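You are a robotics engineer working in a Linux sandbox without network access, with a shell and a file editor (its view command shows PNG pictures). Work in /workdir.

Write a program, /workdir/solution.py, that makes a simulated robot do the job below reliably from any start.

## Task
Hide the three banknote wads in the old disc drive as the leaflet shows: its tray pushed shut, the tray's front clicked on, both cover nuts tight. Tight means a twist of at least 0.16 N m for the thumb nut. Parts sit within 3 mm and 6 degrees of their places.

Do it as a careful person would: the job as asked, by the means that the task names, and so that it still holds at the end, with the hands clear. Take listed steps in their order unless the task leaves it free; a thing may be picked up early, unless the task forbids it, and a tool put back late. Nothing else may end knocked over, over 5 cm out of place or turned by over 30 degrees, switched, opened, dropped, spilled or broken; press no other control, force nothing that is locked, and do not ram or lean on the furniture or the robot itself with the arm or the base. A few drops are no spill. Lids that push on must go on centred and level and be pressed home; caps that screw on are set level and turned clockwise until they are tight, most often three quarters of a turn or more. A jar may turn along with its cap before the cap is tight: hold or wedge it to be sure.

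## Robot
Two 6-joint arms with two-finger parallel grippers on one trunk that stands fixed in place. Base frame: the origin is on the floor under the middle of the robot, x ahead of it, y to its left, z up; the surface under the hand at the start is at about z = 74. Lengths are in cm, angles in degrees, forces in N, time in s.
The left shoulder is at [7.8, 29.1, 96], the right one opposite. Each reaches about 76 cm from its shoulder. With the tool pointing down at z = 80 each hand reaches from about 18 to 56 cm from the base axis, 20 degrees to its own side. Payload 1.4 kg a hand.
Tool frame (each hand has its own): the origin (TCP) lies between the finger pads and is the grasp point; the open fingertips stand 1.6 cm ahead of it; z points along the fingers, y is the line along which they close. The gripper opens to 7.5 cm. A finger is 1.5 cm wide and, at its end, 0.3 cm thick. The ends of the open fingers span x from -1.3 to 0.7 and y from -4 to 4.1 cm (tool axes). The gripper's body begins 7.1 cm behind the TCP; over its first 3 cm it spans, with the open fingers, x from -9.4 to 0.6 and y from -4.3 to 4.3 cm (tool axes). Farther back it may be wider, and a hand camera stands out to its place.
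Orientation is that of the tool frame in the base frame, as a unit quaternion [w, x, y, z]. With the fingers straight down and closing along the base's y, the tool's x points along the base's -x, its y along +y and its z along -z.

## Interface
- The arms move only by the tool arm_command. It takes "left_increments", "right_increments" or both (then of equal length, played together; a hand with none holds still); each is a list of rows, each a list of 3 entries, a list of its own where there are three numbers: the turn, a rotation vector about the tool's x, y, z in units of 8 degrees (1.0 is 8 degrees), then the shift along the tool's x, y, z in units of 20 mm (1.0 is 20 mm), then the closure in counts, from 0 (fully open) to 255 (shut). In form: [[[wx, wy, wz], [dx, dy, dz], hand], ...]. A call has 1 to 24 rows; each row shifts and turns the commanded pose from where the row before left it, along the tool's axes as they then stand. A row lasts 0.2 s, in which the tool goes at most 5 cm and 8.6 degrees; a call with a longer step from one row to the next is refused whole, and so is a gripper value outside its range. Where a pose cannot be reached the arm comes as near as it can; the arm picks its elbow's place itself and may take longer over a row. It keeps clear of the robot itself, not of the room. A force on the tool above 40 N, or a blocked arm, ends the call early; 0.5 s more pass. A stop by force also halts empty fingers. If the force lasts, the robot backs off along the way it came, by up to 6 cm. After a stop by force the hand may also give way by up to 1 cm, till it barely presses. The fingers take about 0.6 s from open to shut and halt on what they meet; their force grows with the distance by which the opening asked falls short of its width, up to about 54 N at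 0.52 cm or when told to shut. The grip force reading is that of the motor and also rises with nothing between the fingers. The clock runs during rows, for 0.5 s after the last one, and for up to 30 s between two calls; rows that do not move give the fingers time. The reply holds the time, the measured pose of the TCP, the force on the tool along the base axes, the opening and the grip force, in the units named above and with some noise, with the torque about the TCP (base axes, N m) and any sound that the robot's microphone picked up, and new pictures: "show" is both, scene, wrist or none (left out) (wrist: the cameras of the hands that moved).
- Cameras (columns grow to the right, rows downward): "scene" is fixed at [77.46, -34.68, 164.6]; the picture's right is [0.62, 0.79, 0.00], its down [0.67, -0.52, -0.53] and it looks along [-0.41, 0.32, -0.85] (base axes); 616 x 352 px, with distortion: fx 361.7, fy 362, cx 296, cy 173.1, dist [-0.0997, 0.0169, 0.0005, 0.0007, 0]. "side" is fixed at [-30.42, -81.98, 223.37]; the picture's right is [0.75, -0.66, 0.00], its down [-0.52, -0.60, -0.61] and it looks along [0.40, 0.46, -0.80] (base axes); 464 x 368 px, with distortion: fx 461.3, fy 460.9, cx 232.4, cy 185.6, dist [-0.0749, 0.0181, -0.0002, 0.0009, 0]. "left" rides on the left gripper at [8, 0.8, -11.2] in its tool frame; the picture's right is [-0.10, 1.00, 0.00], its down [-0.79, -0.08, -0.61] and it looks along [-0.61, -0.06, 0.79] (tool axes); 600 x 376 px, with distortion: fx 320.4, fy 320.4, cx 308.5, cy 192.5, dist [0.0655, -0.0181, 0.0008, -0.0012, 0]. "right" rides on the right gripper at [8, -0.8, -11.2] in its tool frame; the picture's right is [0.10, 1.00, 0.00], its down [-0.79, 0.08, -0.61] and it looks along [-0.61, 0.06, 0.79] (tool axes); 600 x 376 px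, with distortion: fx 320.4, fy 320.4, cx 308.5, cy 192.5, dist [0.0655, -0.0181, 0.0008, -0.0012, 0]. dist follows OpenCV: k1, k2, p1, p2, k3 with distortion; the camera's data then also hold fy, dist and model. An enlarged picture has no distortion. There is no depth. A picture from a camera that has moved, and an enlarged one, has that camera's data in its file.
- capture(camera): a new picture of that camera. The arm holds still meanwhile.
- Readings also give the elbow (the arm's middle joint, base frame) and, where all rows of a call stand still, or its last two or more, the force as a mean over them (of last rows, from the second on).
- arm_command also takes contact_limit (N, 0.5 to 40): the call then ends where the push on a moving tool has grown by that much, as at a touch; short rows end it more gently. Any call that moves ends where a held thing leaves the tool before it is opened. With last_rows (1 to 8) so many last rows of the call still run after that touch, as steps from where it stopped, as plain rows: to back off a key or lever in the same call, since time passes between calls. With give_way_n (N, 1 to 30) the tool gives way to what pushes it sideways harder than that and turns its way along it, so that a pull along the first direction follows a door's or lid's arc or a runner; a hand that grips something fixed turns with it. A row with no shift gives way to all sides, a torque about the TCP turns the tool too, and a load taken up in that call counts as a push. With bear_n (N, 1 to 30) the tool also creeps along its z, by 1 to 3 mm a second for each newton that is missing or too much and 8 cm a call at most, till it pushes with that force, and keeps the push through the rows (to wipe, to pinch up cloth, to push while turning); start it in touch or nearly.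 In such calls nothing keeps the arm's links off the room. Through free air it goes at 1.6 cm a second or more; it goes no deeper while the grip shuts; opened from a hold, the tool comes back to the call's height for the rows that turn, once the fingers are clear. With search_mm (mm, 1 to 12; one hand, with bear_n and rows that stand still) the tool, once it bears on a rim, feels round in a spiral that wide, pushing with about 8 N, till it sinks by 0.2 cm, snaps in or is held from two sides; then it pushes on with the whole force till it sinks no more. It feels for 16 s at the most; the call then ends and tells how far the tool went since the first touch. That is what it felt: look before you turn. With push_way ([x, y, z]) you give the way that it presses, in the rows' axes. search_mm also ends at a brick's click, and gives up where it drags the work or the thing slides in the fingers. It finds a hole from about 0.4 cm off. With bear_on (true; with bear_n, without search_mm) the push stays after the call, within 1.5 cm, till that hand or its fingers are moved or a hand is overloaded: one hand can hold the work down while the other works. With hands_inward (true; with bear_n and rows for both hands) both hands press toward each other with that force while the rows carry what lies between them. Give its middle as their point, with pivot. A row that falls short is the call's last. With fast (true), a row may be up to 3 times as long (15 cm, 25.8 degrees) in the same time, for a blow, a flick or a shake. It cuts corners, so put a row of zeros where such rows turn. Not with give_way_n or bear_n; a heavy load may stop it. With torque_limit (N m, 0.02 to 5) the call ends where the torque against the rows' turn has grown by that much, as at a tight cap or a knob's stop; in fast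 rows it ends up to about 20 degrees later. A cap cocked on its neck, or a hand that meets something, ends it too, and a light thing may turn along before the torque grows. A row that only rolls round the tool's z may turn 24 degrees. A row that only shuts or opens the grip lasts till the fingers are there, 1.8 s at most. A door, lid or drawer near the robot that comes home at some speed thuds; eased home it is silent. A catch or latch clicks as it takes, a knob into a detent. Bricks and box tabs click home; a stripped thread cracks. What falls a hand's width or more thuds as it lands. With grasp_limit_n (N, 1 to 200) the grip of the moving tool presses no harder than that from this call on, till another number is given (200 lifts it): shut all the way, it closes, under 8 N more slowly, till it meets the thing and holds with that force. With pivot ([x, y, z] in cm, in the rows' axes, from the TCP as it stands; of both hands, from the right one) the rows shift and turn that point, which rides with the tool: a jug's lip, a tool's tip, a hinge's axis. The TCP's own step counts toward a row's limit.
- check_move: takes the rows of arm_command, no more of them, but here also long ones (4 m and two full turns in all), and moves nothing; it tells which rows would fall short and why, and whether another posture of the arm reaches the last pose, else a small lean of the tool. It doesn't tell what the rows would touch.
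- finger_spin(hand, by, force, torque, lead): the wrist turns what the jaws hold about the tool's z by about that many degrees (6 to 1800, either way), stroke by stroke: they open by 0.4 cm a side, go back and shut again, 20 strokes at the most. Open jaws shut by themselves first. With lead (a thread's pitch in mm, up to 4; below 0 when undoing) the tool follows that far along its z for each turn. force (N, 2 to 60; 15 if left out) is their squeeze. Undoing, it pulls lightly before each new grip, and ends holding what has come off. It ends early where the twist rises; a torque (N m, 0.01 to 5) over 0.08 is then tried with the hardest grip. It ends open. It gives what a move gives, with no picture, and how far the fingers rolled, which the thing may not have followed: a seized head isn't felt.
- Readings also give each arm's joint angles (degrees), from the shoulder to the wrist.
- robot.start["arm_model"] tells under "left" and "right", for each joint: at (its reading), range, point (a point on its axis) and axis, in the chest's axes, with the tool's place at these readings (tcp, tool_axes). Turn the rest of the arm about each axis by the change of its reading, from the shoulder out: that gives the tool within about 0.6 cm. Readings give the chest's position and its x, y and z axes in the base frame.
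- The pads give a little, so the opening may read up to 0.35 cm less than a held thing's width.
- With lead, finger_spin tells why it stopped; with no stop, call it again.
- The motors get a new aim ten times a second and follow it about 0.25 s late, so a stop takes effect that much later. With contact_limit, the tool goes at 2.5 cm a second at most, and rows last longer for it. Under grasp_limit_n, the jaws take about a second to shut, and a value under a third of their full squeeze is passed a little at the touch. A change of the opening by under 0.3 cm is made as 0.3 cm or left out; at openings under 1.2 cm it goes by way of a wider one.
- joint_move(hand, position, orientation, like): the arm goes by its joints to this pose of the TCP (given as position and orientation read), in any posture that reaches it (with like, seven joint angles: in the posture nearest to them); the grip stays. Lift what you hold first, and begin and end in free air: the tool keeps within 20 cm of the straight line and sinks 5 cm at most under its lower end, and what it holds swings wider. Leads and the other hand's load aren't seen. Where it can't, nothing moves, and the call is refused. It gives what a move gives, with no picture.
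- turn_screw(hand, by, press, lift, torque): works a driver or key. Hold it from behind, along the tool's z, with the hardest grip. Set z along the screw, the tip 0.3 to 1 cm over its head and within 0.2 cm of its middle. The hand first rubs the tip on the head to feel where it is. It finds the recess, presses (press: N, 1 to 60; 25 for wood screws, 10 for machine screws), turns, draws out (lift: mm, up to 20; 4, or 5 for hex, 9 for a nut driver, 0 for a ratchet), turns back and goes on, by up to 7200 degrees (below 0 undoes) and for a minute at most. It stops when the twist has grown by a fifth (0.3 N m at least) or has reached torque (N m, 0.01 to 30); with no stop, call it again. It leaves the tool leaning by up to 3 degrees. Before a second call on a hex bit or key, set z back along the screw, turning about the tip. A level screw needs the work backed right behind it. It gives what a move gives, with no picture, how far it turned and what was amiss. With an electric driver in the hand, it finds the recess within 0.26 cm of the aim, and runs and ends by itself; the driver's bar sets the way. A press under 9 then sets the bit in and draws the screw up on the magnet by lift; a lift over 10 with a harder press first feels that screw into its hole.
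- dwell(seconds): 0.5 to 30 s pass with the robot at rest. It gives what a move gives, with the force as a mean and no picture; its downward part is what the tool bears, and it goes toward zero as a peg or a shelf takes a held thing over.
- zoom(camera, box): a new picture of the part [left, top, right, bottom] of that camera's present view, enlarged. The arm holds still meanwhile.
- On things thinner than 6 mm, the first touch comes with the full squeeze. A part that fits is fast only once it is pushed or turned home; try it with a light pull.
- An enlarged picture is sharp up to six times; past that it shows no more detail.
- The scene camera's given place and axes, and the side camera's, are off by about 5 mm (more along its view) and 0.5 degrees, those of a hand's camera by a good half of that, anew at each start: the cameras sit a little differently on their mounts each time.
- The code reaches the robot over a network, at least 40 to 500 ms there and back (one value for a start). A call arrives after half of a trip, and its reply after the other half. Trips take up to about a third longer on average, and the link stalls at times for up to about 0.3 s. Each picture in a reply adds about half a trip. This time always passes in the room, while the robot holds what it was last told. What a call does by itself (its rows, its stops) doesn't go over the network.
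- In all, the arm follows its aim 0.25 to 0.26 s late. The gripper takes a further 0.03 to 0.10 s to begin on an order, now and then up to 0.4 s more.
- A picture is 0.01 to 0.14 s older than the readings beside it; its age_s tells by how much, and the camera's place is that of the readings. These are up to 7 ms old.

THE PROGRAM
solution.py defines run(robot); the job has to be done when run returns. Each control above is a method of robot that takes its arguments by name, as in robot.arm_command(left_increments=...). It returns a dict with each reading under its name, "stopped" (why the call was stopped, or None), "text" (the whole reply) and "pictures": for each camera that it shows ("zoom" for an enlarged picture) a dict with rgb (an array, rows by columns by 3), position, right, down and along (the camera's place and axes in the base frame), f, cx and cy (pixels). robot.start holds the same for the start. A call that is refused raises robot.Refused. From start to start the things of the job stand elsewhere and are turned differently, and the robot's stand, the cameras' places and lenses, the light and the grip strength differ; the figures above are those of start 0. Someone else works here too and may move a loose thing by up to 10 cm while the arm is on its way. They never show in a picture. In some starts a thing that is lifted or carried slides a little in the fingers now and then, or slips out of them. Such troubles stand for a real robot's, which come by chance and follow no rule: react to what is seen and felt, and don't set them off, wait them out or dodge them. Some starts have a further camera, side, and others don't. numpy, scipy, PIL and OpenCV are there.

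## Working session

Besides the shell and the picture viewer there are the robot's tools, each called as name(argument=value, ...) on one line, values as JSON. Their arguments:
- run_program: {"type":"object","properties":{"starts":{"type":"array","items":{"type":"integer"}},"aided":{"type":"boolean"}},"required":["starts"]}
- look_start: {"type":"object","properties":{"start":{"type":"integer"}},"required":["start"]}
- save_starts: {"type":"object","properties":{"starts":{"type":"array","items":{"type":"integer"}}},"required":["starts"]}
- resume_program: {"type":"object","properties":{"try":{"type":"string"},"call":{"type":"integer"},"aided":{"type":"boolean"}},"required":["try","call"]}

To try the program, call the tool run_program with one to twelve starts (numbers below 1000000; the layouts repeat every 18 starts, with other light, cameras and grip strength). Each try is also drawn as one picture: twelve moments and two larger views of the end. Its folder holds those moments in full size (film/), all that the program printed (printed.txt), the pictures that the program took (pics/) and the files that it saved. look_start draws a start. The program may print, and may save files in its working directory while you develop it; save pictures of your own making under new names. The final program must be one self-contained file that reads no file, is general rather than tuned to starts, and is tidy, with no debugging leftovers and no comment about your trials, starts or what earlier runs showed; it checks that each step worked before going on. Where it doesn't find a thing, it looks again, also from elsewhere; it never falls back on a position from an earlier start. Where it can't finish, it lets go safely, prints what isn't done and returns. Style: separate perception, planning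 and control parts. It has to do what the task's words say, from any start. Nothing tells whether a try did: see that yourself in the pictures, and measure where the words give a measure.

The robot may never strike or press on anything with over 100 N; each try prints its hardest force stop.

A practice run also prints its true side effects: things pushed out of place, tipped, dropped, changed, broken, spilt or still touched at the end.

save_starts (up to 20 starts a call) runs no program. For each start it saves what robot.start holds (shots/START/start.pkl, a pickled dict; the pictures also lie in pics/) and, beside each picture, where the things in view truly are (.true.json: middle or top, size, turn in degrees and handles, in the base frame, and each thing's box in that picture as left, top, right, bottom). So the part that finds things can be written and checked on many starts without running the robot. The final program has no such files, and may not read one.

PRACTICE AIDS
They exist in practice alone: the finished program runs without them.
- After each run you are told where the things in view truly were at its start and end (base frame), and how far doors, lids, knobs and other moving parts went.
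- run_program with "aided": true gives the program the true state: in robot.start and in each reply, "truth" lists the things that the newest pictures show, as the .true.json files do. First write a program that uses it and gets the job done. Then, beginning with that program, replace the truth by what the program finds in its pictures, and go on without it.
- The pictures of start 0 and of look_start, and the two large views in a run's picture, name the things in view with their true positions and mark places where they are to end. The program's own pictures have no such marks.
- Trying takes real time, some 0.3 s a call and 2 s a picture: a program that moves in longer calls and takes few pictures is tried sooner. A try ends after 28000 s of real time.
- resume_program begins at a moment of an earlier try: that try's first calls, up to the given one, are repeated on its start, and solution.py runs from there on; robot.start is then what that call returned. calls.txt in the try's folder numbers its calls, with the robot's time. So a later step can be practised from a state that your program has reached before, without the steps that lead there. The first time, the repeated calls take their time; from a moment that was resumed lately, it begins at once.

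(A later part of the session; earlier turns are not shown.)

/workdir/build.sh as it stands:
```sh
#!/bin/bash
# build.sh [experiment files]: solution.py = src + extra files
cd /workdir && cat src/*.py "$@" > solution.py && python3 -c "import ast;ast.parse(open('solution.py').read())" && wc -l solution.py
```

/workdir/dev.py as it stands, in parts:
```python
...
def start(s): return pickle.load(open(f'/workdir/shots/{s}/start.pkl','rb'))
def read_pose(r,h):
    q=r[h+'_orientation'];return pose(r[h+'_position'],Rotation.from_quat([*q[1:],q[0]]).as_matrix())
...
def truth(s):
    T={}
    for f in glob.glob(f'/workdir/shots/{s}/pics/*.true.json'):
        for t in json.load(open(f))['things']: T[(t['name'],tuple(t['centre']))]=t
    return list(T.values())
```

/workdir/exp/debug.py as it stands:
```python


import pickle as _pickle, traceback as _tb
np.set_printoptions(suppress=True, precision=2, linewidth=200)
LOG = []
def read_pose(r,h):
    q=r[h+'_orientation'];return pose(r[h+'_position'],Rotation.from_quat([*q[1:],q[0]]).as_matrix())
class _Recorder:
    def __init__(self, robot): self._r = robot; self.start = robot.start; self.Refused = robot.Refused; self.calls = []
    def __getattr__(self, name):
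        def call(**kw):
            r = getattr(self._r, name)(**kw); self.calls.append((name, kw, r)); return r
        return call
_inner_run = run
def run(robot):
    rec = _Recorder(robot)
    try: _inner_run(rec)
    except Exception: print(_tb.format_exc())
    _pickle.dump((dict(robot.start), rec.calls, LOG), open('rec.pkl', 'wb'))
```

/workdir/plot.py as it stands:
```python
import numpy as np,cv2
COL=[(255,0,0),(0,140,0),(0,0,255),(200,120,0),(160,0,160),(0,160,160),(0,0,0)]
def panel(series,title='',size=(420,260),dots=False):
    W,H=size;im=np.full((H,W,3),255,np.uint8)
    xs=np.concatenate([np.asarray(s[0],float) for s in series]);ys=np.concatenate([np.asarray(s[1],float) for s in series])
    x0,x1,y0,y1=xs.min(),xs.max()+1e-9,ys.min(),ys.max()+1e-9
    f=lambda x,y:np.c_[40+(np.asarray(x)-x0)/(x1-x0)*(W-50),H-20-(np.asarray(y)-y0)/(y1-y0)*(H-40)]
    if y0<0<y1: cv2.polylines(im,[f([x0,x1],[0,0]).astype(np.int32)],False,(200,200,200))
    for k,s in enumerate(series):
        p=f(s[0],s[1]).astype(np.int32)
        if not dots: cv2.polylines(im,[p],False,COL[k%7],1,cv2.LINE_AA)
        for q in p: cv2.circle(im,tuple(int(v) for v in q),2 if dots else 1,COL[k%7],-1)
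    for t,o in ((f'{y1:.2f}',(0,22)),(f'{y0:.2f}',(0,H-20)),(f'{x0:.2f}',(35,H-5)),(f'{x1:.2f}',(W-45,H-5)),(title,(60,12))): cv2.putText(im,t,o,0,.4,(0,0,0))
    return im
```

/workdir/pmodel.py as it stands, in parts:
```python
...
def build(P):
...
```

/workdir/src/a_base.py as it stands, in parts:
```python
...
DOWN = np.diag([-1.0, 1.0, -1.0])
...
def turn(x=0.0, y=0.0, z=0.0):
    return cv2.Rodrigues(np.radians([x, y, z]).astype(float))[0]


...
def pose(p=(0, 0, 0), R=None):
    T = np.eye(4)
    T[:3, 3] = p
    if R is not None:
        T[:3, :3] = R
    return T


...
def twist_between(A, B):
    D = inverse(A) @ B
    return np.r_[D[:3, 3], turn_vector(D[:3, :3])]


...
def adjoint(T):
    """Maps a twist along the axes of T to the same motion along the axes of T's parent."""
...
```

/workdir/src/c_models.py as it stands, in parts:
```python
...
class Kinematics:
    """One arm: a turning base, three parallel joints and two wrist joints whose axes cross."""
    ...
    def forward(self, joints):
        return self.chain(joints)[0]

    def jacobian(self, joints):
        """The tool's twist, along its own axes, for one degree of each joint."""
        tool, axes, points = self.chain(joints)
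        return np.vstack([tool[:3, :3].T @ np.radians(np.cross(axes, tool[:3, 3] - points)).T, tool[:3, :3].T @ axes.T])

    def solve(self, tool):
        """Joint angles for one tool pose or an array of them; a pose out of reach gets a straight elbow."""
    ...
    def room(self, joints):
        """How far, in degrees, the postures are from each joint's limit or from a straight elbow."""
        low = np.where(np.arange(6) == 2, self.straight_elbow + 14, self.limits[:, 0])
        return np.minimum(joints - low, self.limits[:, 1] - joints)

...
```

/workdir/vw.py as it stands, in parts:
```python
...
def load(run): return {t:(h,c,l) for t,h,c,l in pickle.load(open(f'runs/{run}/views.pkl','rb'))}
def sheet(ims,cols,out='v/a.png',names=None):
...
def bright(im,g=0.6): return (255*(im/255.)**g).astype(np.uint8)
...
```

```bash
cd /workdir && cat > an6.py <<'EOF'
from dev import *
st,calls,LOG=pickle.load(open('runs/012_start0/rec.pkl','rb'))
h='right'
K=Kinematics(st['arm_model'][h],pose(st['chest position'],np.transpose(st['chest axes'])))
base=K.solve(pose((40, -18, 84), DOWN));print(base)
for l,c in zip(LOG,calls):
    if l[0] in('ramp2',):
        a,q,j=l[2][h];print(l[0],l[1],a[2].round(2),q,j,c[2][h+'_position'],c[2][h+'_orientation'],twist_between(K.forward(a+base),read_pose(c[2],h)),c[2][h+'_contact_force'])
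print(calls[70][2]['text'])
EOF
OMP_NUM_THREADS=1 python3 an6.py
```

```text
[17.38 34.5  91.96 53.53 90.   17.37]
ramp2 56.2 0.0 [ 0.08 -0.44 -0.06  0.24 -0.04  0.31] [ 0.02 -0.4  -0.16  0.27 -0.1   0.23] [40.0, -17.91, 84.3] [0.002, 0.002, 1.0, 0.001] [-0.    0.09 -0.3  -0.11 -0.23  0.23] [-1.2, -1.2, -0.3]
ramp2 57.0 0.15 [ 0.05 -0.47 -0.02  0.2  -0.15  0.28] [ 0.02 -0.4  -0.16  0.27 -0.1   0.23] [40.0, -17.9, 84.3] [0.002, 0.002, 1.0, 0.002] [-0.09  0.12 -0.35 -0.27 -0.37  0.23] [-0.4, -0.1, 0.6]
ramp2 57.7 0.3 [ 0.15 -0.48  0.06  0.02 -0.11  0.27] [ 0.12 -0.4  -0.06  0.07 -0.1   0.33] [40.01, -17.84, 84.27] [0.003, 0.001, 1.0, 0.002] [-0.18  0.21 -0.37 -0.32 -0.63  0.11] [0.6, -0.4, -0.4]
ramp2 58.5 0.45 [ 0.01 -0.34  0.09  0.07 -0.18  0.24] [ 0.02 -0.4   0.14  0.07 -0.1   0.23] [39.97, -17.93, 84.18] [0.001, 0.002, 1.0, 0.002] [-0.22  0.14 -0.33 -0.36 -0.54  0.23] [-0.2, 1.1, 1.1]
ramp2 59.2 0.6 [-0.01 -0.42  0.38  0.01 -0.11  0.22] [-0.08 -0.4   0.34  0.07 -0.1   0.23] [39.86, -18.0, 84.13] [0.0, 0.002, 1.0, 0.001] [-0.2   0.1  -0.33 -0.3  -0.57  0.23] [1.4, 0.2, -0.2]
ramp2 60.0 0.75 [ 0.21 -0.36  0.92 -0.06  0.08  0.32] [ 0.12 -0.4   0.94 -0.03  0.    0.33] [39.54, -18.01, 83.9] [-0.004, 0.001, 1.0, -0.002] [ 0.04  0.12 -0.15  0.   -0.26  0.12] [-2.4, -0.6, 0.6]
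ramp2 60.7 0.9 [ 0.06 -0.45  1.   -0.19  0.01  0.29] [ 0.02 -0.4   1.04 -0.23 -0.1   0.23] [39.59, -18.07, 83.92] [-0.003, 0.002, 1.0, -0.001] [-0.1   0.08 -0.22 -0.16 -0.52  0.23] [2.1, 0.9, 0.2]
ramp2 61.5 1.05 [-0.   -0.39  1.02  0.06 -0.1   0.23] [-0.08 -0.4   0.94  0.17 -0.1   0.23] [39.47, -18.12, 83.9] [-0.006, 0.002, 1.0, -0.001] [-0.06  0.06 -0.25 -0.2  -0.31  0.23] [-2.0, -0.2, -0.1]
ramp2 62.2 1.2 [-0.01 -0.44  1.08 -0.06 -0.06  0.21] [-0.08 -0.4   1.04  0.07 -0.1   0.23] [39.5, -18.13, 83.9] [-0.005, 0.002, 1.0, -0.001] [-0.17  0.08 -0.3  -0.25 -0.57  0.23] [0.5, 0.9, 1.4]
ramp2 63.0 1.35 [-0.05 -0.4   1.21 -0.01 -0.13  0.29] [-0.08 -0.4   1.24 -0.03 -0.1   0.23] [39.4, -18.16, 83.84] [-0.007, 0.003, 1.0, -0.001] [-0.16  0.07 -0.28 -0.29 -0.49  0.34] [1.9, 0.3, 0.5]
ramp2 63.8 1.5 [-0.08 -0.39  1.32 -0.13 -0.13  0.27] [-0.08 -0.4   1.24 -0.13 -0.1   0.23] [39.39, -18.18, 83.79] [-0.007, 0.003, 1.0, -0.001] [-0.23  0.08 -0.28 -0.34 -0.63  0.34] [0.2, 0.0, 0.3]
ramp2 64.5 1.65 [-0.06 -0.43  1.36 -0.13 -0.13 -0.06] [-0.08 -0.4   1.34 -0.03 -0.1  -0.07] [39.37, -18.2, 83.8] [-0.007, 0.0, 1.0, -0.001] [-0.3   0.09 -0.34 -0.38 -0.77 -0.  ] [1.6, 0.9, 0.3]
ramp2 65.3 1.8 [-0.07 -0.33  1.22  0.02 -0.16 -0.07] [-0.08 -0.4   1.34 -0.03 -0.1  -0.07] [39.37, -18.2, 83.8] [-0.008, 0.0, 1.0, -0.001] [-0.38  0.11 -0.39 -0.42 -0.8  -0.  ] [0.8, 0.5, 0.7]
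ramp2 66.0 1.65 [ 0.01 -0.34  1.26  0.02 -0.06  0.01] [ 0.02 -0.3   1.24 -0.03 -0.1  -0.07] [39.34, -18.18, 83.79] [-0.008, 0.0, 1.0, -0.002] [-0.27  0.11 -0.33 -0.26 -0.66 -0.  ] [-1.2, -0.2, 0.0]
ramp2 66.8 1.5 [-0.03 -0.36  1.32  0.1  -0.09 -0.04] [-0.08 -0.3   1.24  0.17 -0.1  -0.07] [39.29, -18.22, 83.79] [-0.009, 0.0, 1.0, -0.002] [-0.13  0.04 -0.28 -0.22 -0.4  -0.  ] [-1.4, -0.1, 0.0]
ramp2 67.7 1.35 [-0.07 -0.37  1.28  0.03 -0.05  0.04] [-0.08 -0.4   1.24  0.07 -0.1   0.03] [39.35, -18.23, 83.8] [-0.008, 0.001, 1.0, -0.002] [-0.11  0.   -0.24 -0.18 -0.37  0.11] [1.0, 1.4, 0.2]
ramp2 68.5 1.2 [-0.   -0.34  1.28  0.   -0.06 -0.  ] [-0.08 -0.3   1.24 -0.03 -0.1  -0.07] [39.34, -18.19, 83.78] [-0.008, 0.0, 1.0, -0.002] [-0.02  0.02 -0.17 -0.13 -0.23 -0.  ] [-0.5, -0.3, -0.9]
ramp2 69.2 1.05 [ 0.13 -0.33  1.24  0.03 -0.06  0.02] [ 0.02 -0.3   1.24  0.07 -0.1   0.03] [39.32, -18.11, 83.79] [-0.008, -0.001, 1.0, -0.002] [ 0.09  0.07 -0.13 -0.08 -0.09 -0.12] [-0.8, -0.5, -0.6]
ramp2 70.0 0.9 [-0.01 -0.35  1.08  0.11 -0.02 -0.01] [-0.08 -0.3   1.04  0.07 -0.1  -0.07] [39.42, -18.18, 83.86] [-0.007, 0.0, 1.0, -0.002] [ 0.07 -0.03 -0.15 -0.04 -0.06 -0.  ] [0.1, -0.9, -0.1]
ramp2 70.7 0.75 [ 0.07 -0.38  1.07 -0.01 -0.1  -0.04] [ 0.02 -0.3   0.94  0.17 -0.1   0.03] [39.45, -18.1, 83.87] [-0.006, -0.001, 1.0, -0.001] [ 0.13  0.03 -0.12 -0.11 -0.03 -0.12] [-0.9, -1.1, -0.2]
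ramp2 71.5 0.6 [ 0.04 -0.23  0.63  0.29 -0.1  -0.08] [ 0.02 -0.3   0.64  0.27 -0.1   0.03] [39.56, -18.09, 83.95] [-0.006, -0.001, 1.0, -0.001] [ 0.1   0.01 -0.15 -0.06  0.11 -0.12] [-2.1, -0.3, 0.7]
ramp2 72.2 0.45 [ 0.06 -0.3   0.73  0.15 -0.06 -0.05] [ 0.02 -0.3   0.64  0.27 -0.1   0.03] [39.57, -18.08, 83.95] [-0.005, -0.001, 1.0, -0.001] [ 0.18 -0.01 -0.1  -0.02  0.14 -0.11] [-1.9, -0.9, -0.6]
ramp2 73.0 0.3 [ 0.15 -0.38  0.52  0.26  0.12  0.04] [ 0.12 -0.3   0.34  0.37  0.1   0.03] [39.66, -18.04, 84.07] [-0.003, -0.001, 1.0, -0.002] [ 0.17  0.01 -0.17  0.14  0.06 -0.11] [-1.0, 0.0, 0.8]
ramp2 73.9 0.15 [-0.02 -0.31  0.32  0.31 -0.1  -0.02] [ 0.02 -0.3   0.24  0.37 -0.1  -0.07] [39.75, -18.06, 84.1] [-0.003, 0.0, 1.0, 0.0] [ 0.16 -0.04 -0.15 -0.04  0.2  -0.  ] [-1.2, -0.1, -1.0]
ramp2 74.7 0.0 [-0.03 -0.31  0.33  0.31 -0.1  -0.03] [-0.08 -0.3   0.24  0.37 -0.1  -0.07] [39.75, -18.07, 84.1] [-0.003, 0.0, 1.0, 0.0] [ 0.25 -0.07 -0.1  -0.    0.34  0.  ] [-0.4, -0.9, 0.0]
ramp2 75.5 -0.15 [ 0.08 -0.26  0.19  0.08 -0.   -0.03] [ 0.02 -0.3   0.24  0.07  0.   -0.07] [39.9, -17.98, 84.1] [0.0, -0.001, 1.0, 0.0] [ 0.18 -0.01 -0.05  0.04  0.14 -0.11] [-0.3, 0.1, 0.5]
ramp2 76.2 -0.3 [ 0.02 -0.2   0.12  0.18 -0.03  0.02] [ 0.02 -0.2   0.14  0.17  0.   -0.07] [39.89, -18.01, 84.09] [-0.001, 0.0, 1.0, 0.0] [ 0.28 -0.07  0.01  0.09  0.4   0.  ] [-2.4, -1.2, -0.6]
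ramp2 77.0 -0.45 [ 0.1  -0.29  0.04  0.14  0.03 -0.02] [ 0.02 -0.3   0.04  0.17  0.   -0.07] [39.96, -17.96, 84.17] [0.001, -0.001, 1.0, 0.0] [ 0.29 -0.04 -0.02  0.13  0.31 -0.11] [-1.7, -0.2, -0.3]
ramp2 77.7 -0.6 [ 0.13 -0.22 -0.3   0.15 -0.01  0.02] [ 0.12 -0.2  -0.26  0.17  0.   -0.07] [40.12, -17.87, 84.24] [0.003, -0.001, 1.0, 0.001] [ 0.21  0.02 -0.04  0.06  0.23 -0.11] [-2.3, -0.9, -0.3]
ramp2 78.5 -0.75 [ 0.03 -0.32 -0.61  0.17 -0.12 -0.09] [ 0.02 -0.3  -0.66  0.27 -0.1  -0.07] [40.32, -17.85, 84.41] [0.006, -0.001, 1.0, 0.003] [ 0.1   0.01 -0.16 -0.12  0.03 -0.11] [1.2, 0.4, -0.5]
ramp2 79.4 -0.9 [-0.   -0.28 -0.82  0.26  0.02 -0.  ] [-0.08 -0.3  -0.86  0.27  0.   -0.07] [40.41, -17.88, 84.46] [0.007, 0.0, 1.0, 0.002] [ 0.09 -0.04 -0.16  0.04  0.06 -0.  ] [0.1, 0.2, -0.7]
ramp2 80.2 -1.05 [ 0.08 -0.27 -0.97  0.38 -0.09 -0.03] [ 0.02 -0.2  -1.06  0.47  0.   -0.07] [40.42, -17.79, 84.52] [0.007, -0.001, 1.0, 0.003] [ 0.16  0.02 -0.17 -0.03  0.2  -0.11] [-1.8, -0.6, -0.4]
ramp2 81.0 -1.2 [ 0.08 -0.28 -1.22  0.41 -0.02 -0.03] [ 0.02 -0.3  -1.26  0.37  0.   -0.07] [40.55, -17.77, 84.61] [0.009, -0.001, 1.0, 0.003] [ 0.12  0.02 -0.21  0.01  0.11 -0.11] [0.5, -1.0, 0.7]
ramp2 81.8 -1.35 [ 0.13 -0.26 -1.21  0.41  0.09  0.02] [ 0.02 -0.2  -1.26  0.47  0.   -0.07] [40.54, -17.77, 84.59] [0.009, -0.001, 1.0, 0.002] [ 0.21 -0.01 -0.14  0.17  0.26 -0.12] [-3.0, 0.0, -0.4]
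ramp2 82.7 -1.5 [ 0.02 -0.21 -1.51  0.52  0.01  0.02] [ 0.02 -0.2  -1.46  0.37  0.   -0.07] [40.67, -17.78, 84.67] [0.01, 0.0, 1.0, 0.003] [ 0.16 -0.05 -0.16  0.1   0.29 -0.  ] [-0.7, -0.8, -0.9]
ramp2 83.4 -1.65 [ 0.09 -0.2  -1.62  0.5   0.05 -0.02] [ 0.02 -0.2  -1.56  0.47  0.   -0.07] [40.72, -17.73, 84.7] [0.011, -0.001, 1.0, 0.003] [ 0.19 -0.02 -0.14  0.15  0.31 -0.12] [-3.0, -0.7, -0.9]
ramp2 84.2 -1.8 [ 0.15 -0.23 -1.61 -0.19  0.04  0.03] [ 0.12 -0.2  -1.66 -0.13  0.    0.03] [40.99, -17.6, 84.68] [0.017, -0.001, 1.0, 0.005] [ 0.01  0.08 -0.06 -0.04 -0.23 -0.12] [0.6, 0.7, 1.0]
ramp2 84.9 -1.65 [ 0.12 -0.18 -1.62  0.02  0.08  0.  ] [ 0.12 -0.2  -1.66  0.07  0.   -0.07] [40.91, -17.66, 84.66] [0.015, -0.001, 1.0, 0.004] [ 0.01  0.05 -0.1   0.03 -0.14 -0.12] [-0.6, -0.4, 0.5]
ramp2 85.7 -1.5 [ 0.2  -0.26 -1.53 -0.1   0.11 -0.04] [ 0.12 -0.2  -1.66  0.07  0.    0.03] [40.91, -17.62, 84.67] [0.016, -0.002, 1.0, 0.004] [-0.08  0.11 -0.16 -0.01 -0.4  -0.23] [0.3, 0.2, 0.1]
ramp2 86.4 -1.35 [ 0.17 -0.16 -1.66  0.03  0.08 -0.06] [ 0.12 -0.2  -1.66  0.07  0.    0.03] [40.91, -17.63, 84.66] [0.015, -0.002, 1.0, 0.004] [-0.16  0.13 -0.2  -0.06 -0.43 -0.23] [1.0, -0.4, -1.0]
ramp2 87.2 -1.2 [-0.03 -0.21 -1.61  0.13 -0.07 -0.02] [-0.08 -0.2  -1.66  0.17  0.   -0.07] [40.89, -17.72, 84.69] [0.014, 0.0, 1.0, 0.005] [-0.23  0.07 -0.28 -0.21 -0.46  0.  ] [1.3, -0.4, -0.5]
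ramp2 88.0 -1.05 [ 0.09 -0.29 -1.35 -0.07 -0.07 -0.03] [ 0.02 -0.2  -1.56  0.07  0.   -0.07] [40.81, -17.67, 84.63] [0.014, -0.001, 1.0, 0.005] [-0.23  0.14 -0.27 -0.26 -0.6  -0.11] [-0.7, -0.5, -0.3]
ramp2 88.7 -0.9 [ 0.15 -0.29 -0.87 -0.18 -0.06  0.03] [ 0.12 -0.2  -1.06 -0.03 -0.1   0.03] [40.58, -17.7, 84.46] [0.011, -0.001, 1.0, 0.004] [-0.08  0.14 -0.15 -0.19 -0.4  -0.11] [-0.5, 0.3, 0.9]
ramp2 89.5 -0.75 [ 0.02 -0.24 -0.89 -0.21 -0.06  0.02] [ 0.02 -0.2  -1.06 -0.03 -0.1  -0.07] [40.62, -17.77, 84.43] [0.011, 0.0, 1.0, 0.004] [-0.2   0.09 -0.17 -0.23 -0.55  0.  ] [1.2, 0.8, 0.3]
ramp2 90.2 -0.6 [-0.02 -0.19 -0.64 -0.18 -0.16 -0.02] [ 0.02 -0.2  -0.66 -0.13 -0.1  -0.07] [40.46, -17.82, 84.32] [0.008, 0.0, 1.0, 0.004] [-0.13  0.07 -0.12 -0.28 -0.34  0.  ] [-0.3, -0.7, 0.3]
ramp2 91.0 -0.45 [-0.01 -0.27 -0.53 -0.32 -0.13 -0.01] [ 0.02 -0.2  -0.66 -0.13 -0.1  -0.07] [40.47, -17.82, 84.32] [0.009, 0.0, 1.0, 0.004] [-0.22  0.1  -0.17 -0.32 -0.6   0.  ] [0.0, 0.7, 0.3]
ramp2 91.7 -0.3 [ 0.1  -0.23 -0.57 -0.18 -0.05 -0.01] [ 0.02 -0.2  -0.66 -0.13 -0.1   0.03] [40.41, -17.79, 84.32] [0.008, -0.001, 1.0, 0.003] [-0.24  0.15 -0.22 -0.25 -0.63 -0.11] [1.7, 0.7, -0.9]
ramp2 92.5 -0.15 [ 0.09 -0.24 -0.51 -0.23 -0.05 -0.02] [ 0.12 -0.2  -0.56 -0.13 -0.1   0.03] [40.4, -17.8, 84.3] [0.008, -0.001, 1.0, 0.003] [-0.32  0.17 -0.25 -0.3  -0.77 -0.11] [1.2, 0.8, 1.0]
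ramp2 93.2 0.0 [-0.06 -0.2  -0.29 -0.12 -0.05 -0.06] [-0.08 -0.2  -0.36 -0.13 -0.1  -0.07] [40.26, -17.95, 84.21] [0.005, 0.0, 1.0, 0.002] [-0.26  0.05 -0.21 -0.23 -0.57  0.  ] [-0.5, 1.0, 0.1]
ramp2 95.0 0.0 [-0.06 -0.22 -0.25 -0.14 -0.05 -0.06] [-0.08 -0.2  -0.36 -0.13 -0.1  -0.07] [40.25, -17.95, 84.21] [0.005, 0.0, 1.0, 0.002] [-0.25  0.05 -0.21 -0.23 -0.57  0.  ] [0.8, 0.2, 0.6]
ramp2 96.8 0.0 [-0.06 -0.22 -0.24 -0.16 -0.05 -0.06] [-0.08 -0.2  -0.26 -0.13 -0.1  -0.07] [40.25, -17.95, 84.2] [0.005, 0.0, 1.0, 0.002] [-0.25  0.05 -0.2  -0.23 -0.57  0.  ] [0.5, 0.4, 0.4]
ramp2 98.5 0.0 [-0.07 -0.13 -0.36 -0.02 -0.08 -0.07] [-0.08 -0.2  -0.26 -0.13 -0.1  -0.07] [40.24, -17.95, 84.2] [0.004, 0.0, 1.0, 0.002] [-0.24  0.05 -0.2  -0.23 -0.46  0.  ] [0.2, 0.6, 1.3]
ramp2 100.4 0.0 [-0.08 -0.15 -0.3  -0.05 -0.08 -0.08] [-0.08 -0.2  -0.26 -0.13 -0.1  -0.07] [40.23, -17.96, 84.19] [0.004, 0.0, 1.0, 0.002] [-0.23  0.04 -0.19 -0.23 -0.46  0.  ] [1.3, 0.4, 1.3]
time_s: 60.7
left_position: [43.78, 13.92, 88.12]
left_orientation: [0.131, 0.001, 0.991, -0.001]
left_contact_force: [0.3, -0.1, 1.3]
left_wrist_torque: [-0.02, -0.01, -0.03]
left_opening: 7.49
left_grip_force: 0.1
left_joint angles: [23.1, 29.2, 0.0, 89.7, 47.2, 95.7, 22.3]
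left_elbow: [19.72, 24.2, 119.1]
right_position: [39.59, -18.07, 83.92]
right_orientation: [-0.003, 0.002, 1.0, -0.001]
right_contact_force: [2.1, 0.9, 0.2]
right_wrist_torque: [0.0, 0.05, -0.02]
right_opening: 7.49
right_grip_force: 0.0
right_joint angles: [17.4, 34.1, 0.0, 93.0, 53.3, 89.9, 17.6]
right_elbow: [21.98, -24.99, 117.9]
left joints allow a turn about the tool's z of: [140.0, -90.0]
right joints allow a turn about the tool's z of: [100.0, -140.0]
chest position: [0.01, -0.01, 96.01]
chest axes: [[1.0, 0.0, 0.0], [0.0, 1.0, 0.0], [0.0, 0.0, 1.0]]
```

```bash
cd /workdir && cat > an8.py <<'EOF'
from dev import *
from plot import *
def qest(K,r,h):
    q0=np.array(r[h+'_joint angles'])[K.used];J=K.jacobian(q0);W=np.r_[[1/.004]*3,[1/.04]*3]
    e=twist_between(K.forward(q0),read_pose(r,h))
    return q0+np.linalg.lstsq(np.vstack([J*W[:,None],np.eye(6)/.03]),np.r_[e*W,np.zeros(6)],rcond=None)[0]
D=[]
for s in (0,5,12):
    log,st=pickle.load(open(f'runs/010_start{s}/log.pkl','rb'))
    for h in ('left','right'):
        K=Kinematics(st['arm_model'][h],pose(st['chest position'],np.transpose(st['chest axes'])))
        C=np.array([l[0][h] for l in log]);Q=np.array([qest(K,l[1],h) for l in log])
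        for k in range(1,len(C)):
            if abs(C[k]-C[k-1]).max()<6 and log[k][3]==0: D.append((C[k]-Q[k-1],Q[k]-Q[k-1],C[k]-C[k-1],K.jacobian(Q[k])))
if __name__=='__main__':
    d,m,a,J=(np.array(x) for x in zip(*D))
    ims=[]
    for j in range(6):
        k=abs(d[:,j])<2.2
        ims.append(panel([(d[k,j],m[k,j])],f'J{j} move vs demand',(620,450),True))
    sheet(ims,3)
    R=np.zeros_like(m)
    for j in range(6):
        kn=np.linspace(-1.5,1.5,13);X=np.c_[np.ones(len(d)),d[:,j],np.maximum(d[:,j,None]-kn,0)]
        X2=np.c_[X,np.clip(a[:,j],-.5,.5)]
        c=np.linalg.lstsq(X2,m[:,j],rcond=None)[0];R[:,j]=m[:,j]-X2@c;print(j,R[:,j].std(),c[-1])
    print(np.corrcoef(R.T));print(np.einsum('nij,nj->ni',J,R).std(0))
    n=np.linalg.norm(np.einsum('nij,nj->ni',J,a)[:,:3],axis=1)
    for lo,hi in ((0,.3),(.3,.6),(.6,1),(1,5)):
        k=(n>lo)&(n<hi);print(lo,k.sum(),R[k].std(0))
EOF
OMP_NUM_THREADS=1 python3 an8.py
```

```text
0 0.08368994227386148 0.24636823703927135
1 0.1121853512257216 0.09160008355867853
2 0.1703676981927339 0.06173516345510164
3 0.174265451120847 0.10174368555483895
4 0.12438507128181163 0.15392455655129128
5 0.11553054535858005 0.056739728845439756
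[[ 1.    0.04 -0.05  0.09  0.48  0.24]
 [ 0.04  1.   -0.34  0.33  0.04  0.01]
 [-0.05 -0.34  1.   -0.49  0.02  0.02]
 [ 0.09  0.33 -0.49  1.    0.05  0.07]
 [ 0.48  0.04  0.02  0.05  1.    0.27]
 [ 0.24  0.01  0.02  0.07  0.27  1.  ]]
[0.1  0.06 0.07 0.13 0.2  0.12]
0 261 [0.08 0.08 0.12 0.15 0.12 0.13]
0.3 312 [0.08 0.09 0.16 0.18 0.14 0.11]
0.6 126 [0.1  0.11 0.18 0.2  0.11 0.1 ]
1 225 [0.09 0.15 0.22 0.18 0.11 0.11]
```

View /workdir/v/a.png

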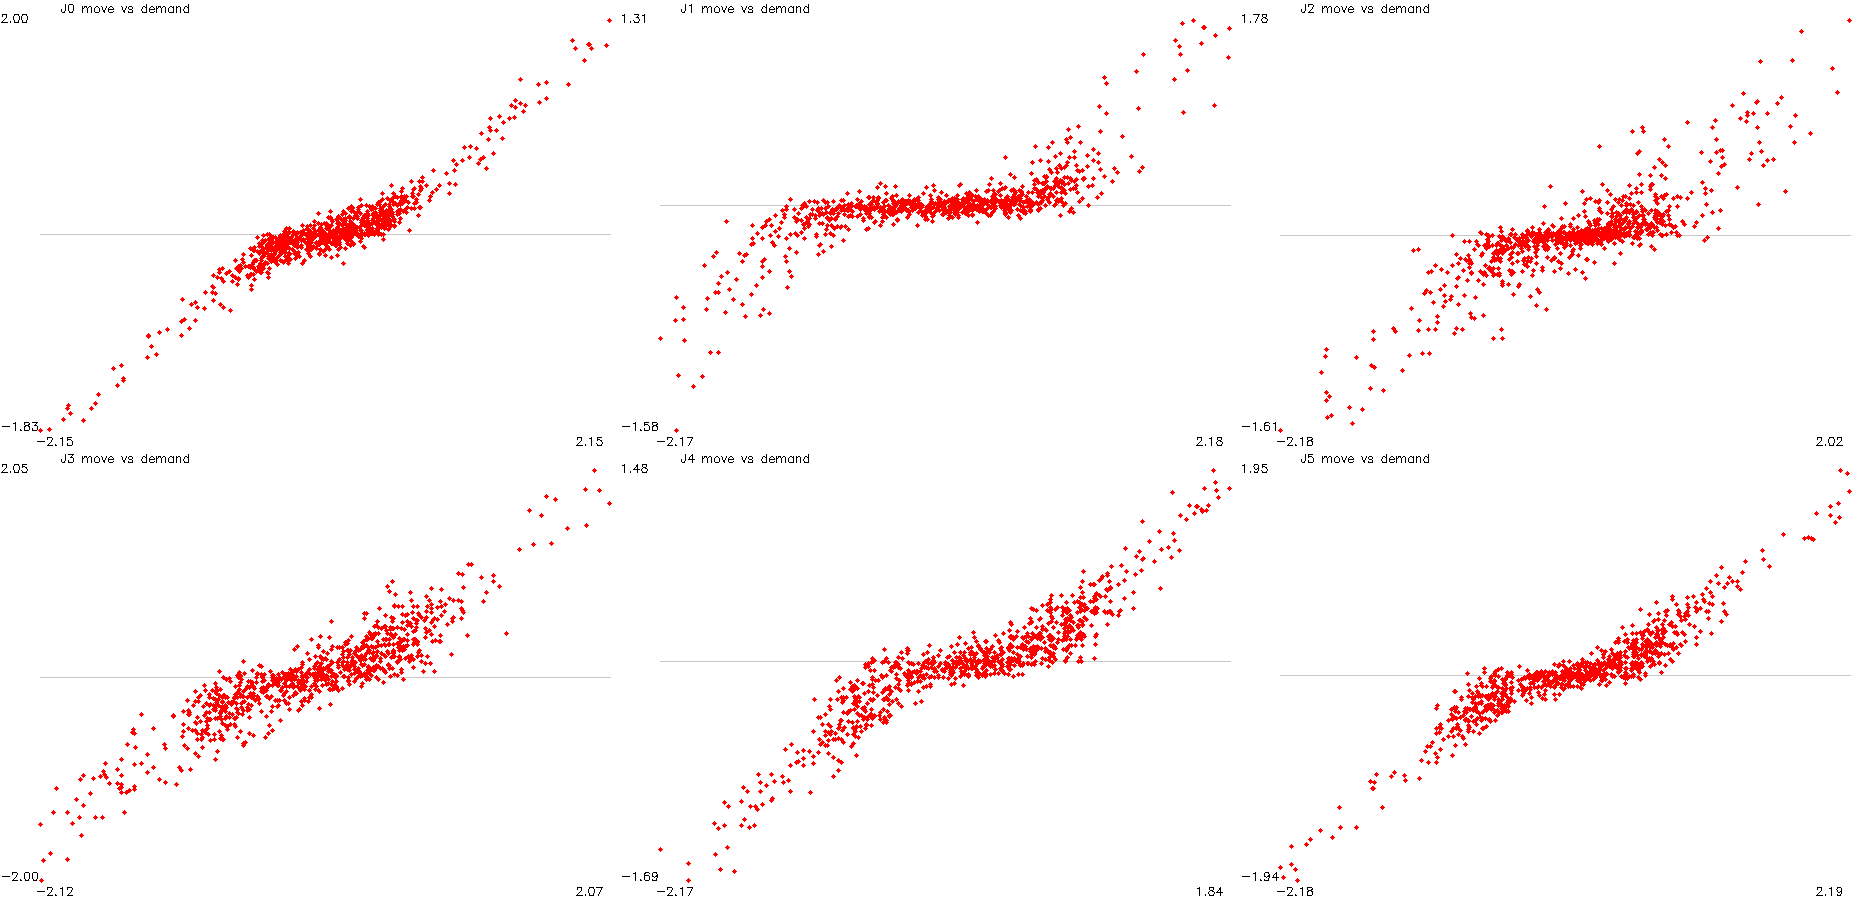

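```bash
cd /workdir && cat > sim1.py <<'EOF'
from dev import *
from an8 import D
from scipy.optimize import minimize
rng=np.random.default_rng(0)
d,m,a,J=(np.array(x) for x in zip(*D));Ji=np.linalg.inv(J)
N=rng.normal(size=(60,len(d),6))
def pred(p):
    n=np.einsum('nij,knj->kni',Ji,N*np.repeat(p[:2],3));x=d+n-p[8:14]
    y=x-np.clip(x,-p[2:8],p[2:8])*(1-p[14:20]);return y.mean(0),y.var(0)+.035**2
def nll(p):
    mu,v=pred(p);return (np.log(v)+(m-mu)**2/v).mean()
r=minimize(nll,np.r_[.05,.17,.33,1,.55,.45,.5,.45,np.zeros(6),np.full(6,.05)],method='L-BFGS-B',options=dict(maxiter=60,eps=1e-3))
print(r.fun,r.x[:2].round(3),r.x[2:].reshape(3,6));mu,v=pred(r.x);z=(m-mu)/np.sqrt(v);print(z.std(0),(abs(z)>3).mean(0),np.corrcoef(z[1:].T,z[:-1].T)[:6,6:].diagonal())
np.save('fric.npy',r.x)
EOF
OMP_NUM_THREADS=1 python3 sim1.py
```

```text
-3.1636715509084734 [0.09 0.17] [[ 0.49  0.97  0.9   0.84  0.59  0.56]
 [ 0.02 -0.09 -0.   -0.15  0.01  0.03]
 [ 0.39  0.07  0.25  0.42  0.29  0.27]]
[1.18 1.15 0.94 0.88 1.12 0.94] [0.01 0.02 0.01 0.   0.01 0.  ] [ 0.04 -0.02  0.14  0.02  0.   -0.05]
```

```bash
cd /workdir && cat > sim2.py <<'EOF'
from dev import *
from scipy.optimize import minimize
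p=np.load('fric.npy');st=start(0);K=Kinematics(st['arm_model']['right'],pose(st['chest position'],np.transpose(st['chest axes'])))
rng=np.random.default_rng(1)
Js=[]
for P,pit in (((40,-12,77),0),((43,0,77),12),((53,-5,78),22),((30,-15,76),0)):
    q=K.solve(pose(P,turn(y=-pit)@DOWN));T=K.forward(q);Js.append(adjoint(pose(R=T[:3,:3]))@K.jacobian(q));print(q,K.room(q).min())
NN=rng.normal(size=(12,400,6))
def plant(J,dem,k):
    x=dem+(NN[k]*np.repeat(p[:2],3))@np.linalg.inv(J).T
    return x-np.clip(x,-p[2:8],p[2:8])*(1-p[14:20])
def policy(J,e,u):
    B,w,eff,wz,wr=u[:6],u[6:12],u[12:18],u[18],u[19]
    W=np.r_[1,1,wz,wr,wr,wr];A=J*W[:,None]
    s=(e*W)@A@np.linalg.inv(A.T@A+np.diag(eff**2));return s+B*np.tanh(s/w)
def cost(lu,show=False):
    u=np.exp(lu);c=0
    for J in Js:
        e=NN[11]*np.r_[.15,.15,.15,.3,.3,.3];cc=[]
        for k in range(6):
            e=e-plant(J,policy(J,e,u),k)@J.T;cc.append((e**2).mean(0))
        cc=np.mean(cc[1:],0);c+=cc@np.r_[1,1,.3,.004,.004,.01]
        if show:print(np.sqrt(cc),(np.hypot(e[:,0],e[:,1])<.05).mean())
    return c*100
u0=np.log(np.r_[.3,.9,.6,.45,.42,.4,[.1]*6,.3,.4,.3,.08,.08,.03,.6,.1])
cost(u0,1);r=minimize(cost,u0,method='L-BFGS-B',options=dict(maxiter=80));print(np.exp(r.x));cost(r.x,1)
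EOF
OMP_NUM_THREADS=1 python3 sim2.py
```

```text
[25.14 45.99 89.65 44.35 90.   25.13] 43.647647500647224
[38.43 55.37 70.58 44.58 97.42 37.81] 42.827416104416784
[ 29.16  59.53  61.18  39.86 100.51  27.35] 33.42241781149488
[ 27.87  30.23 121.7   28.07  90.    27.87] 53.303042811438615
[0.05 0.04 0.04 0.19 0.36 0.08] 0.565
[0.06 0.05 0.07 0.27 0.34 0.07] 0.5
[0.07 0.05 0.09 0.23 0.4  0.08] 0.4925
[0.05 0.04 0.04 0.23 0.35 0.09] 0.575
[0.51 0.69 0.67 0.33 0.4  0.36 0.25 0.03 0.21 0.26 0.13 0.16 0.24 0.05 0.24 0.09 0.07 0.03 0.59 0.14]
[0.03 0.03 0.04 0.14 0.28 0.07] 0.7325
[0.04 0.04 0.06 0.22 0.28 0.06] 0.6575
[0.05 0.04 0.08 0.19 0.33 0.07] 0.615
[0.04 0.04 0.04 0.15 0.24 0.07] 0.715
```

```bash
cd /workdir
python3 -c "
from dev import *
for s in (0,4,11):
  for t in truth(s): print(s,{k:v for k,v in t.items() if k not in('box',)})
" | cut -c1-260 | head -40; python3 -c "
from dev import *
ims=[cv2.resize(bright(start(s)['pictures']['scene']['rgb']),None,fx=1,fy=1) for s in (0,1,4,5,11,13)]
sheet(ims,3,names=(0,1,4,5,11,13))"
```

```text
0 {'name': 'green banknote wad', 'centre': [30.6, 33.5, 75.3], 'size': [5.1, 6.5, 1.1], 'yaw': -90.0, 'tilt': 0, 'foot_top_z': [74.8, 75.9]}
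0 {'name': 'green banknote wad', 'centre': [30.6, 24.5, 75.3], 'size': [5.1, 6.5, 1.1], 'yaw': -90.0, 'tilt': 0, 'foot_top_z': [74.8, 75.9]}
0 {'name': 'dummy circuit card', 'centre': [47.3, -30.5, 76.1], 'size': [16.0, 11.2, 1.2], 'yaw': -90.0, 'tilt': 0, 'foot_top_z': [75.5, 76.7]}
0 {'name': 'slim banknote wad', 'centre': [32.3, -30.0, 75.8], 'size': [5.1, 6.5, 0.6], 'yaw': -90.0, 'tilt': 0, 'foot_top_z': [75.5, 76.1]}
0 {'name': 'drive cover', 'centre': [45.3, 28.1, 76.1], 'size': [20.3, 15.1, 2.7], 'yaw': -90.0, 'tilt': 0, 'foot_top_z': [74.8, 77.5]}
0 {'name': 'tray front', 'centre': [28.8, 4.8, 75.4], 'size': [1.2, 14.4, 1.6], 'yaw': 13.0, 'tilt': 90, 'foot_top_z': [74.8, 76.0]}
0 {'name': 'thumb nut', 'centre': [29.3, -10.5, 75.5], 'size': [2.4, 2.3, 1.5], 'yaw': -90.0, 'tilt': 0, 'foot_top_z': [74.8, 76.3]}
0 {'name': 'thumb nut', 'centre': [30.8, -17.9, 75.5], 'size': [2.4, 2.3, 1.5], 'yaw': 38.0, 'tilt': 0, 'foot_top_z': [74.8, 76.3]}
0 {'name': 'old drive tray', 'centre': [43.3, -12.8, 78.0], 'handles': [[43.3, -20.4, 77.8]], 'moves': 'slides', 'axis': [0.0, -1.0, 0.0], 'now': 12.5, 'shut_open': [0.0, 12.5]}
0 {'name': 'blue parts board', 'centre': [39.8, 0.0, 74.8], 'size': [80.0, 30.0, 1.6], 'yaw': -90.0, 'tilt': 0, 'foot_top_z': [74.0, 75.6]}
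0 {'name': 'old disc drive', 'centre': [43.3, 3.0, 77.3], 'size': [20.0, 14.6, 5.1], 'yaw': -90.0, 'tilt': 0, 'foot_top_z': [74.8, 79.9]}
0 {'name': 'disc drive leaflet', 'centre': [70.6, 3.1, 87.3], 'size': [42.0, 19.3, 26.5], 'yaw': -91.0, 'tilt': 0, 'foot_top_z': [74.0, 100.5]}
4 {'name': 'green banknote wad', 'centre': [40.6, 38.5, 75.3], 'size': [5.1, 6.5, 1.1], 'yaw': -90.0, 'tilt': 0, 'foot_top_z': [74.8, 75.9]}
4 {'name': 'green banknote wad', 'centre': [40.0, 31.1, 75.3], 'size': [5.1, 6.5, 1.1], 'yaw': 83.0, 'tilt': 0, 'foot_top_z': [74.8, 75.9]}
4 {'name': 'dummy circuit card', 'centre': [57.3, -25.5, 76.1], 'size': [16.0, 11.2, 1.2], 'yaw': -90.0, 'tilt': 0, 'foot_top_z': [75.5, 76.7]}
4 {'name': 'slim banknote wad', 'centre': [42.3, -25.0, 75.8], 'size': [5.1, 6.5, 0.6], 'yaw': -90.0, 'tilt': 0, 'foot_top_z': [75.5, 76.1]}
4 {'name': 'drive cover', 'centre': [55.3, 33.2, 76.1], 'size': [20.3, 15.1, 2.7], 'yaw': -90.0, 'tilt': 0, 'foot_top_z': [74.8, 77.5]}
4 {'name': 'tray front', 'centre': [39.1, 8.0, 75.6], 'size': [1.2, 14.4, 1.6], 'yaw': -180.0, 'tilt': 0, 'foot_top_z': [74.8, 76.4]}
4 {'name': 'thumb nut', 'centre': [38.3, -4.0, 75.5], 'size': [2.4, 2.3, 1.5], 'yaw': 31.0, 'tilt': 0, 'foot_top_z': [74.8, 76.3]}
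4 {'name': 'thumb nut', 'centre': [37.6, -10.7, 75.5], 'size': [2.4, 2.3, 1.5], 'yaw': -13.0, 'tilt': 0, 'foot_top_z': [74.8, 76.3]}
4 {'name': 'old disc drive', 'centre': [53.3, 8.0, 77.3], 'size': [20.0, 14.6, 5.1], 'yaw': -90.0, 'tilt': 0, 'foot_top_z': [74.8, 79.9]}
4 {'name': 'blue parts board', 'centre': [49.8, 5.0, 74.8], 'size': [80.0, 30.0, 1.6], 'yaw': -90.0, 'tilt': 0, 'foot_top_z': [74.0, 75.6]}
4 {'name': 'backup drive box', 'centre': [52.8, -70.2, 75.6], 'size': [11.5, 5.4, 3.2], 'yaw': -90.0, 'tilt': 0, 'foot_top_z': [74.0, 77.2]}
4 {'name': 'old drive tray', 'centre': [53.3, -7.8, 78.0], 'handles': [[53.3, -15.4, 77.8]], 'moves': 'slides', 'axis': [0.0, -1.0, 0.0], 'now': 12.5, 'shut_open': [0.0, 12.5]}
11 {'name': 'green banknote wad', 'centre': [28.7, 17.6, 75.3], 'size': [5.1, 6.5, 1.1], 'yaw': -47.0, 'tilt': 0, 'foot_top_z': [74.8, 75.9]}
11 {'name': 'green banknote wad', 'centre': [30.6, 9.5, 75.3], 'size': [5.1, 6.5, 1.1], 'yaw': -90.0, 'tilt': 0, 'foot_top_z': [74.8, 75.9]}
11 {'name': 'dummy circuit card', 'centre': [47.3, -45.5, 76.1], 'size': [16.0, 11.2, 1.2], 'yaw': -90.0, 'tilt': 0, 'foot_top_z': [75.5, 76.7]}
11 {'name': 'slim banknote wad', 'centre': [32.3, -45.0, 75.8], 'size': [5.1, 6.5, 0.6], 'yaw': -90.0, 'tilt': 0, 'foot_top_z': [75.5, 76.1]}
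11 {'name': 'drive cover', 'centre': [45.3, 13.1, 76.1], 'size': [20.3, 15.1, 2.7], 'yaw': -90.0, 'tilt': 0, 'foot_top_z': [74.8, 77.5]}
11 {'name': 'tray front', 'centre': [29.2, -12.0, 75.6], 'size': [1.2, 14.4, 1.6], 'yaw': -180.0, 'tilt': 0, 'foot_top_z': [74.8, 76.4]}
11 {'name': 'thumb nut', 'centre': [29.3, -25.5, 75.5], 'size': [2.4, 2.3, 1.5], 'yaw': -90.0, 'tilt': 0, 'foot_top_z': [74.8, 76.3]}
11 {'name': 'thumb nut', 'centre': [29.3, -31.5, 75.5], 'size': [2.4, 2.3, 1.5], 'yaw': -90.0, 'tilt': 0, 'foot_top_z': [74.8, 76.3]}
11 {'name': 'old drive tray', 'centre': [43.3, -27.8, 78.0], 'handles': [[43.3, -35.4, 77.8]], 'moves': 'slides', 'axis': [0.0, -1.0, 0.0], 'now': 12.5, 'shut_open': [0.0, 12.5]}
11 {'name': 'blue parts board', 'centre': [39.8, -15.0, 74.8], 'size': [80.0, 30.0, 1.6], 'yaw': -90.0, 'tilt': 0, 'foot_top_z': [74.0, 75.6]}
11 {'name': 'old disc drive', 'centre': [43.3, -12.0, 77.3], 'size': [20.0, 14.6, 5.1], 'yaw': -90.0, 'tilt': 0, 'foot_top_z': [74.8, 79.9]}
11 {'name': 'disc drive leaflet', 'centre': [69.9, -15.3, 87.3], 'size': [42.0, 19.3, 26.5], 'yaw': -80.0, 'tilt': 0, 'foot_top_z': [74.0, 100.5]}
```

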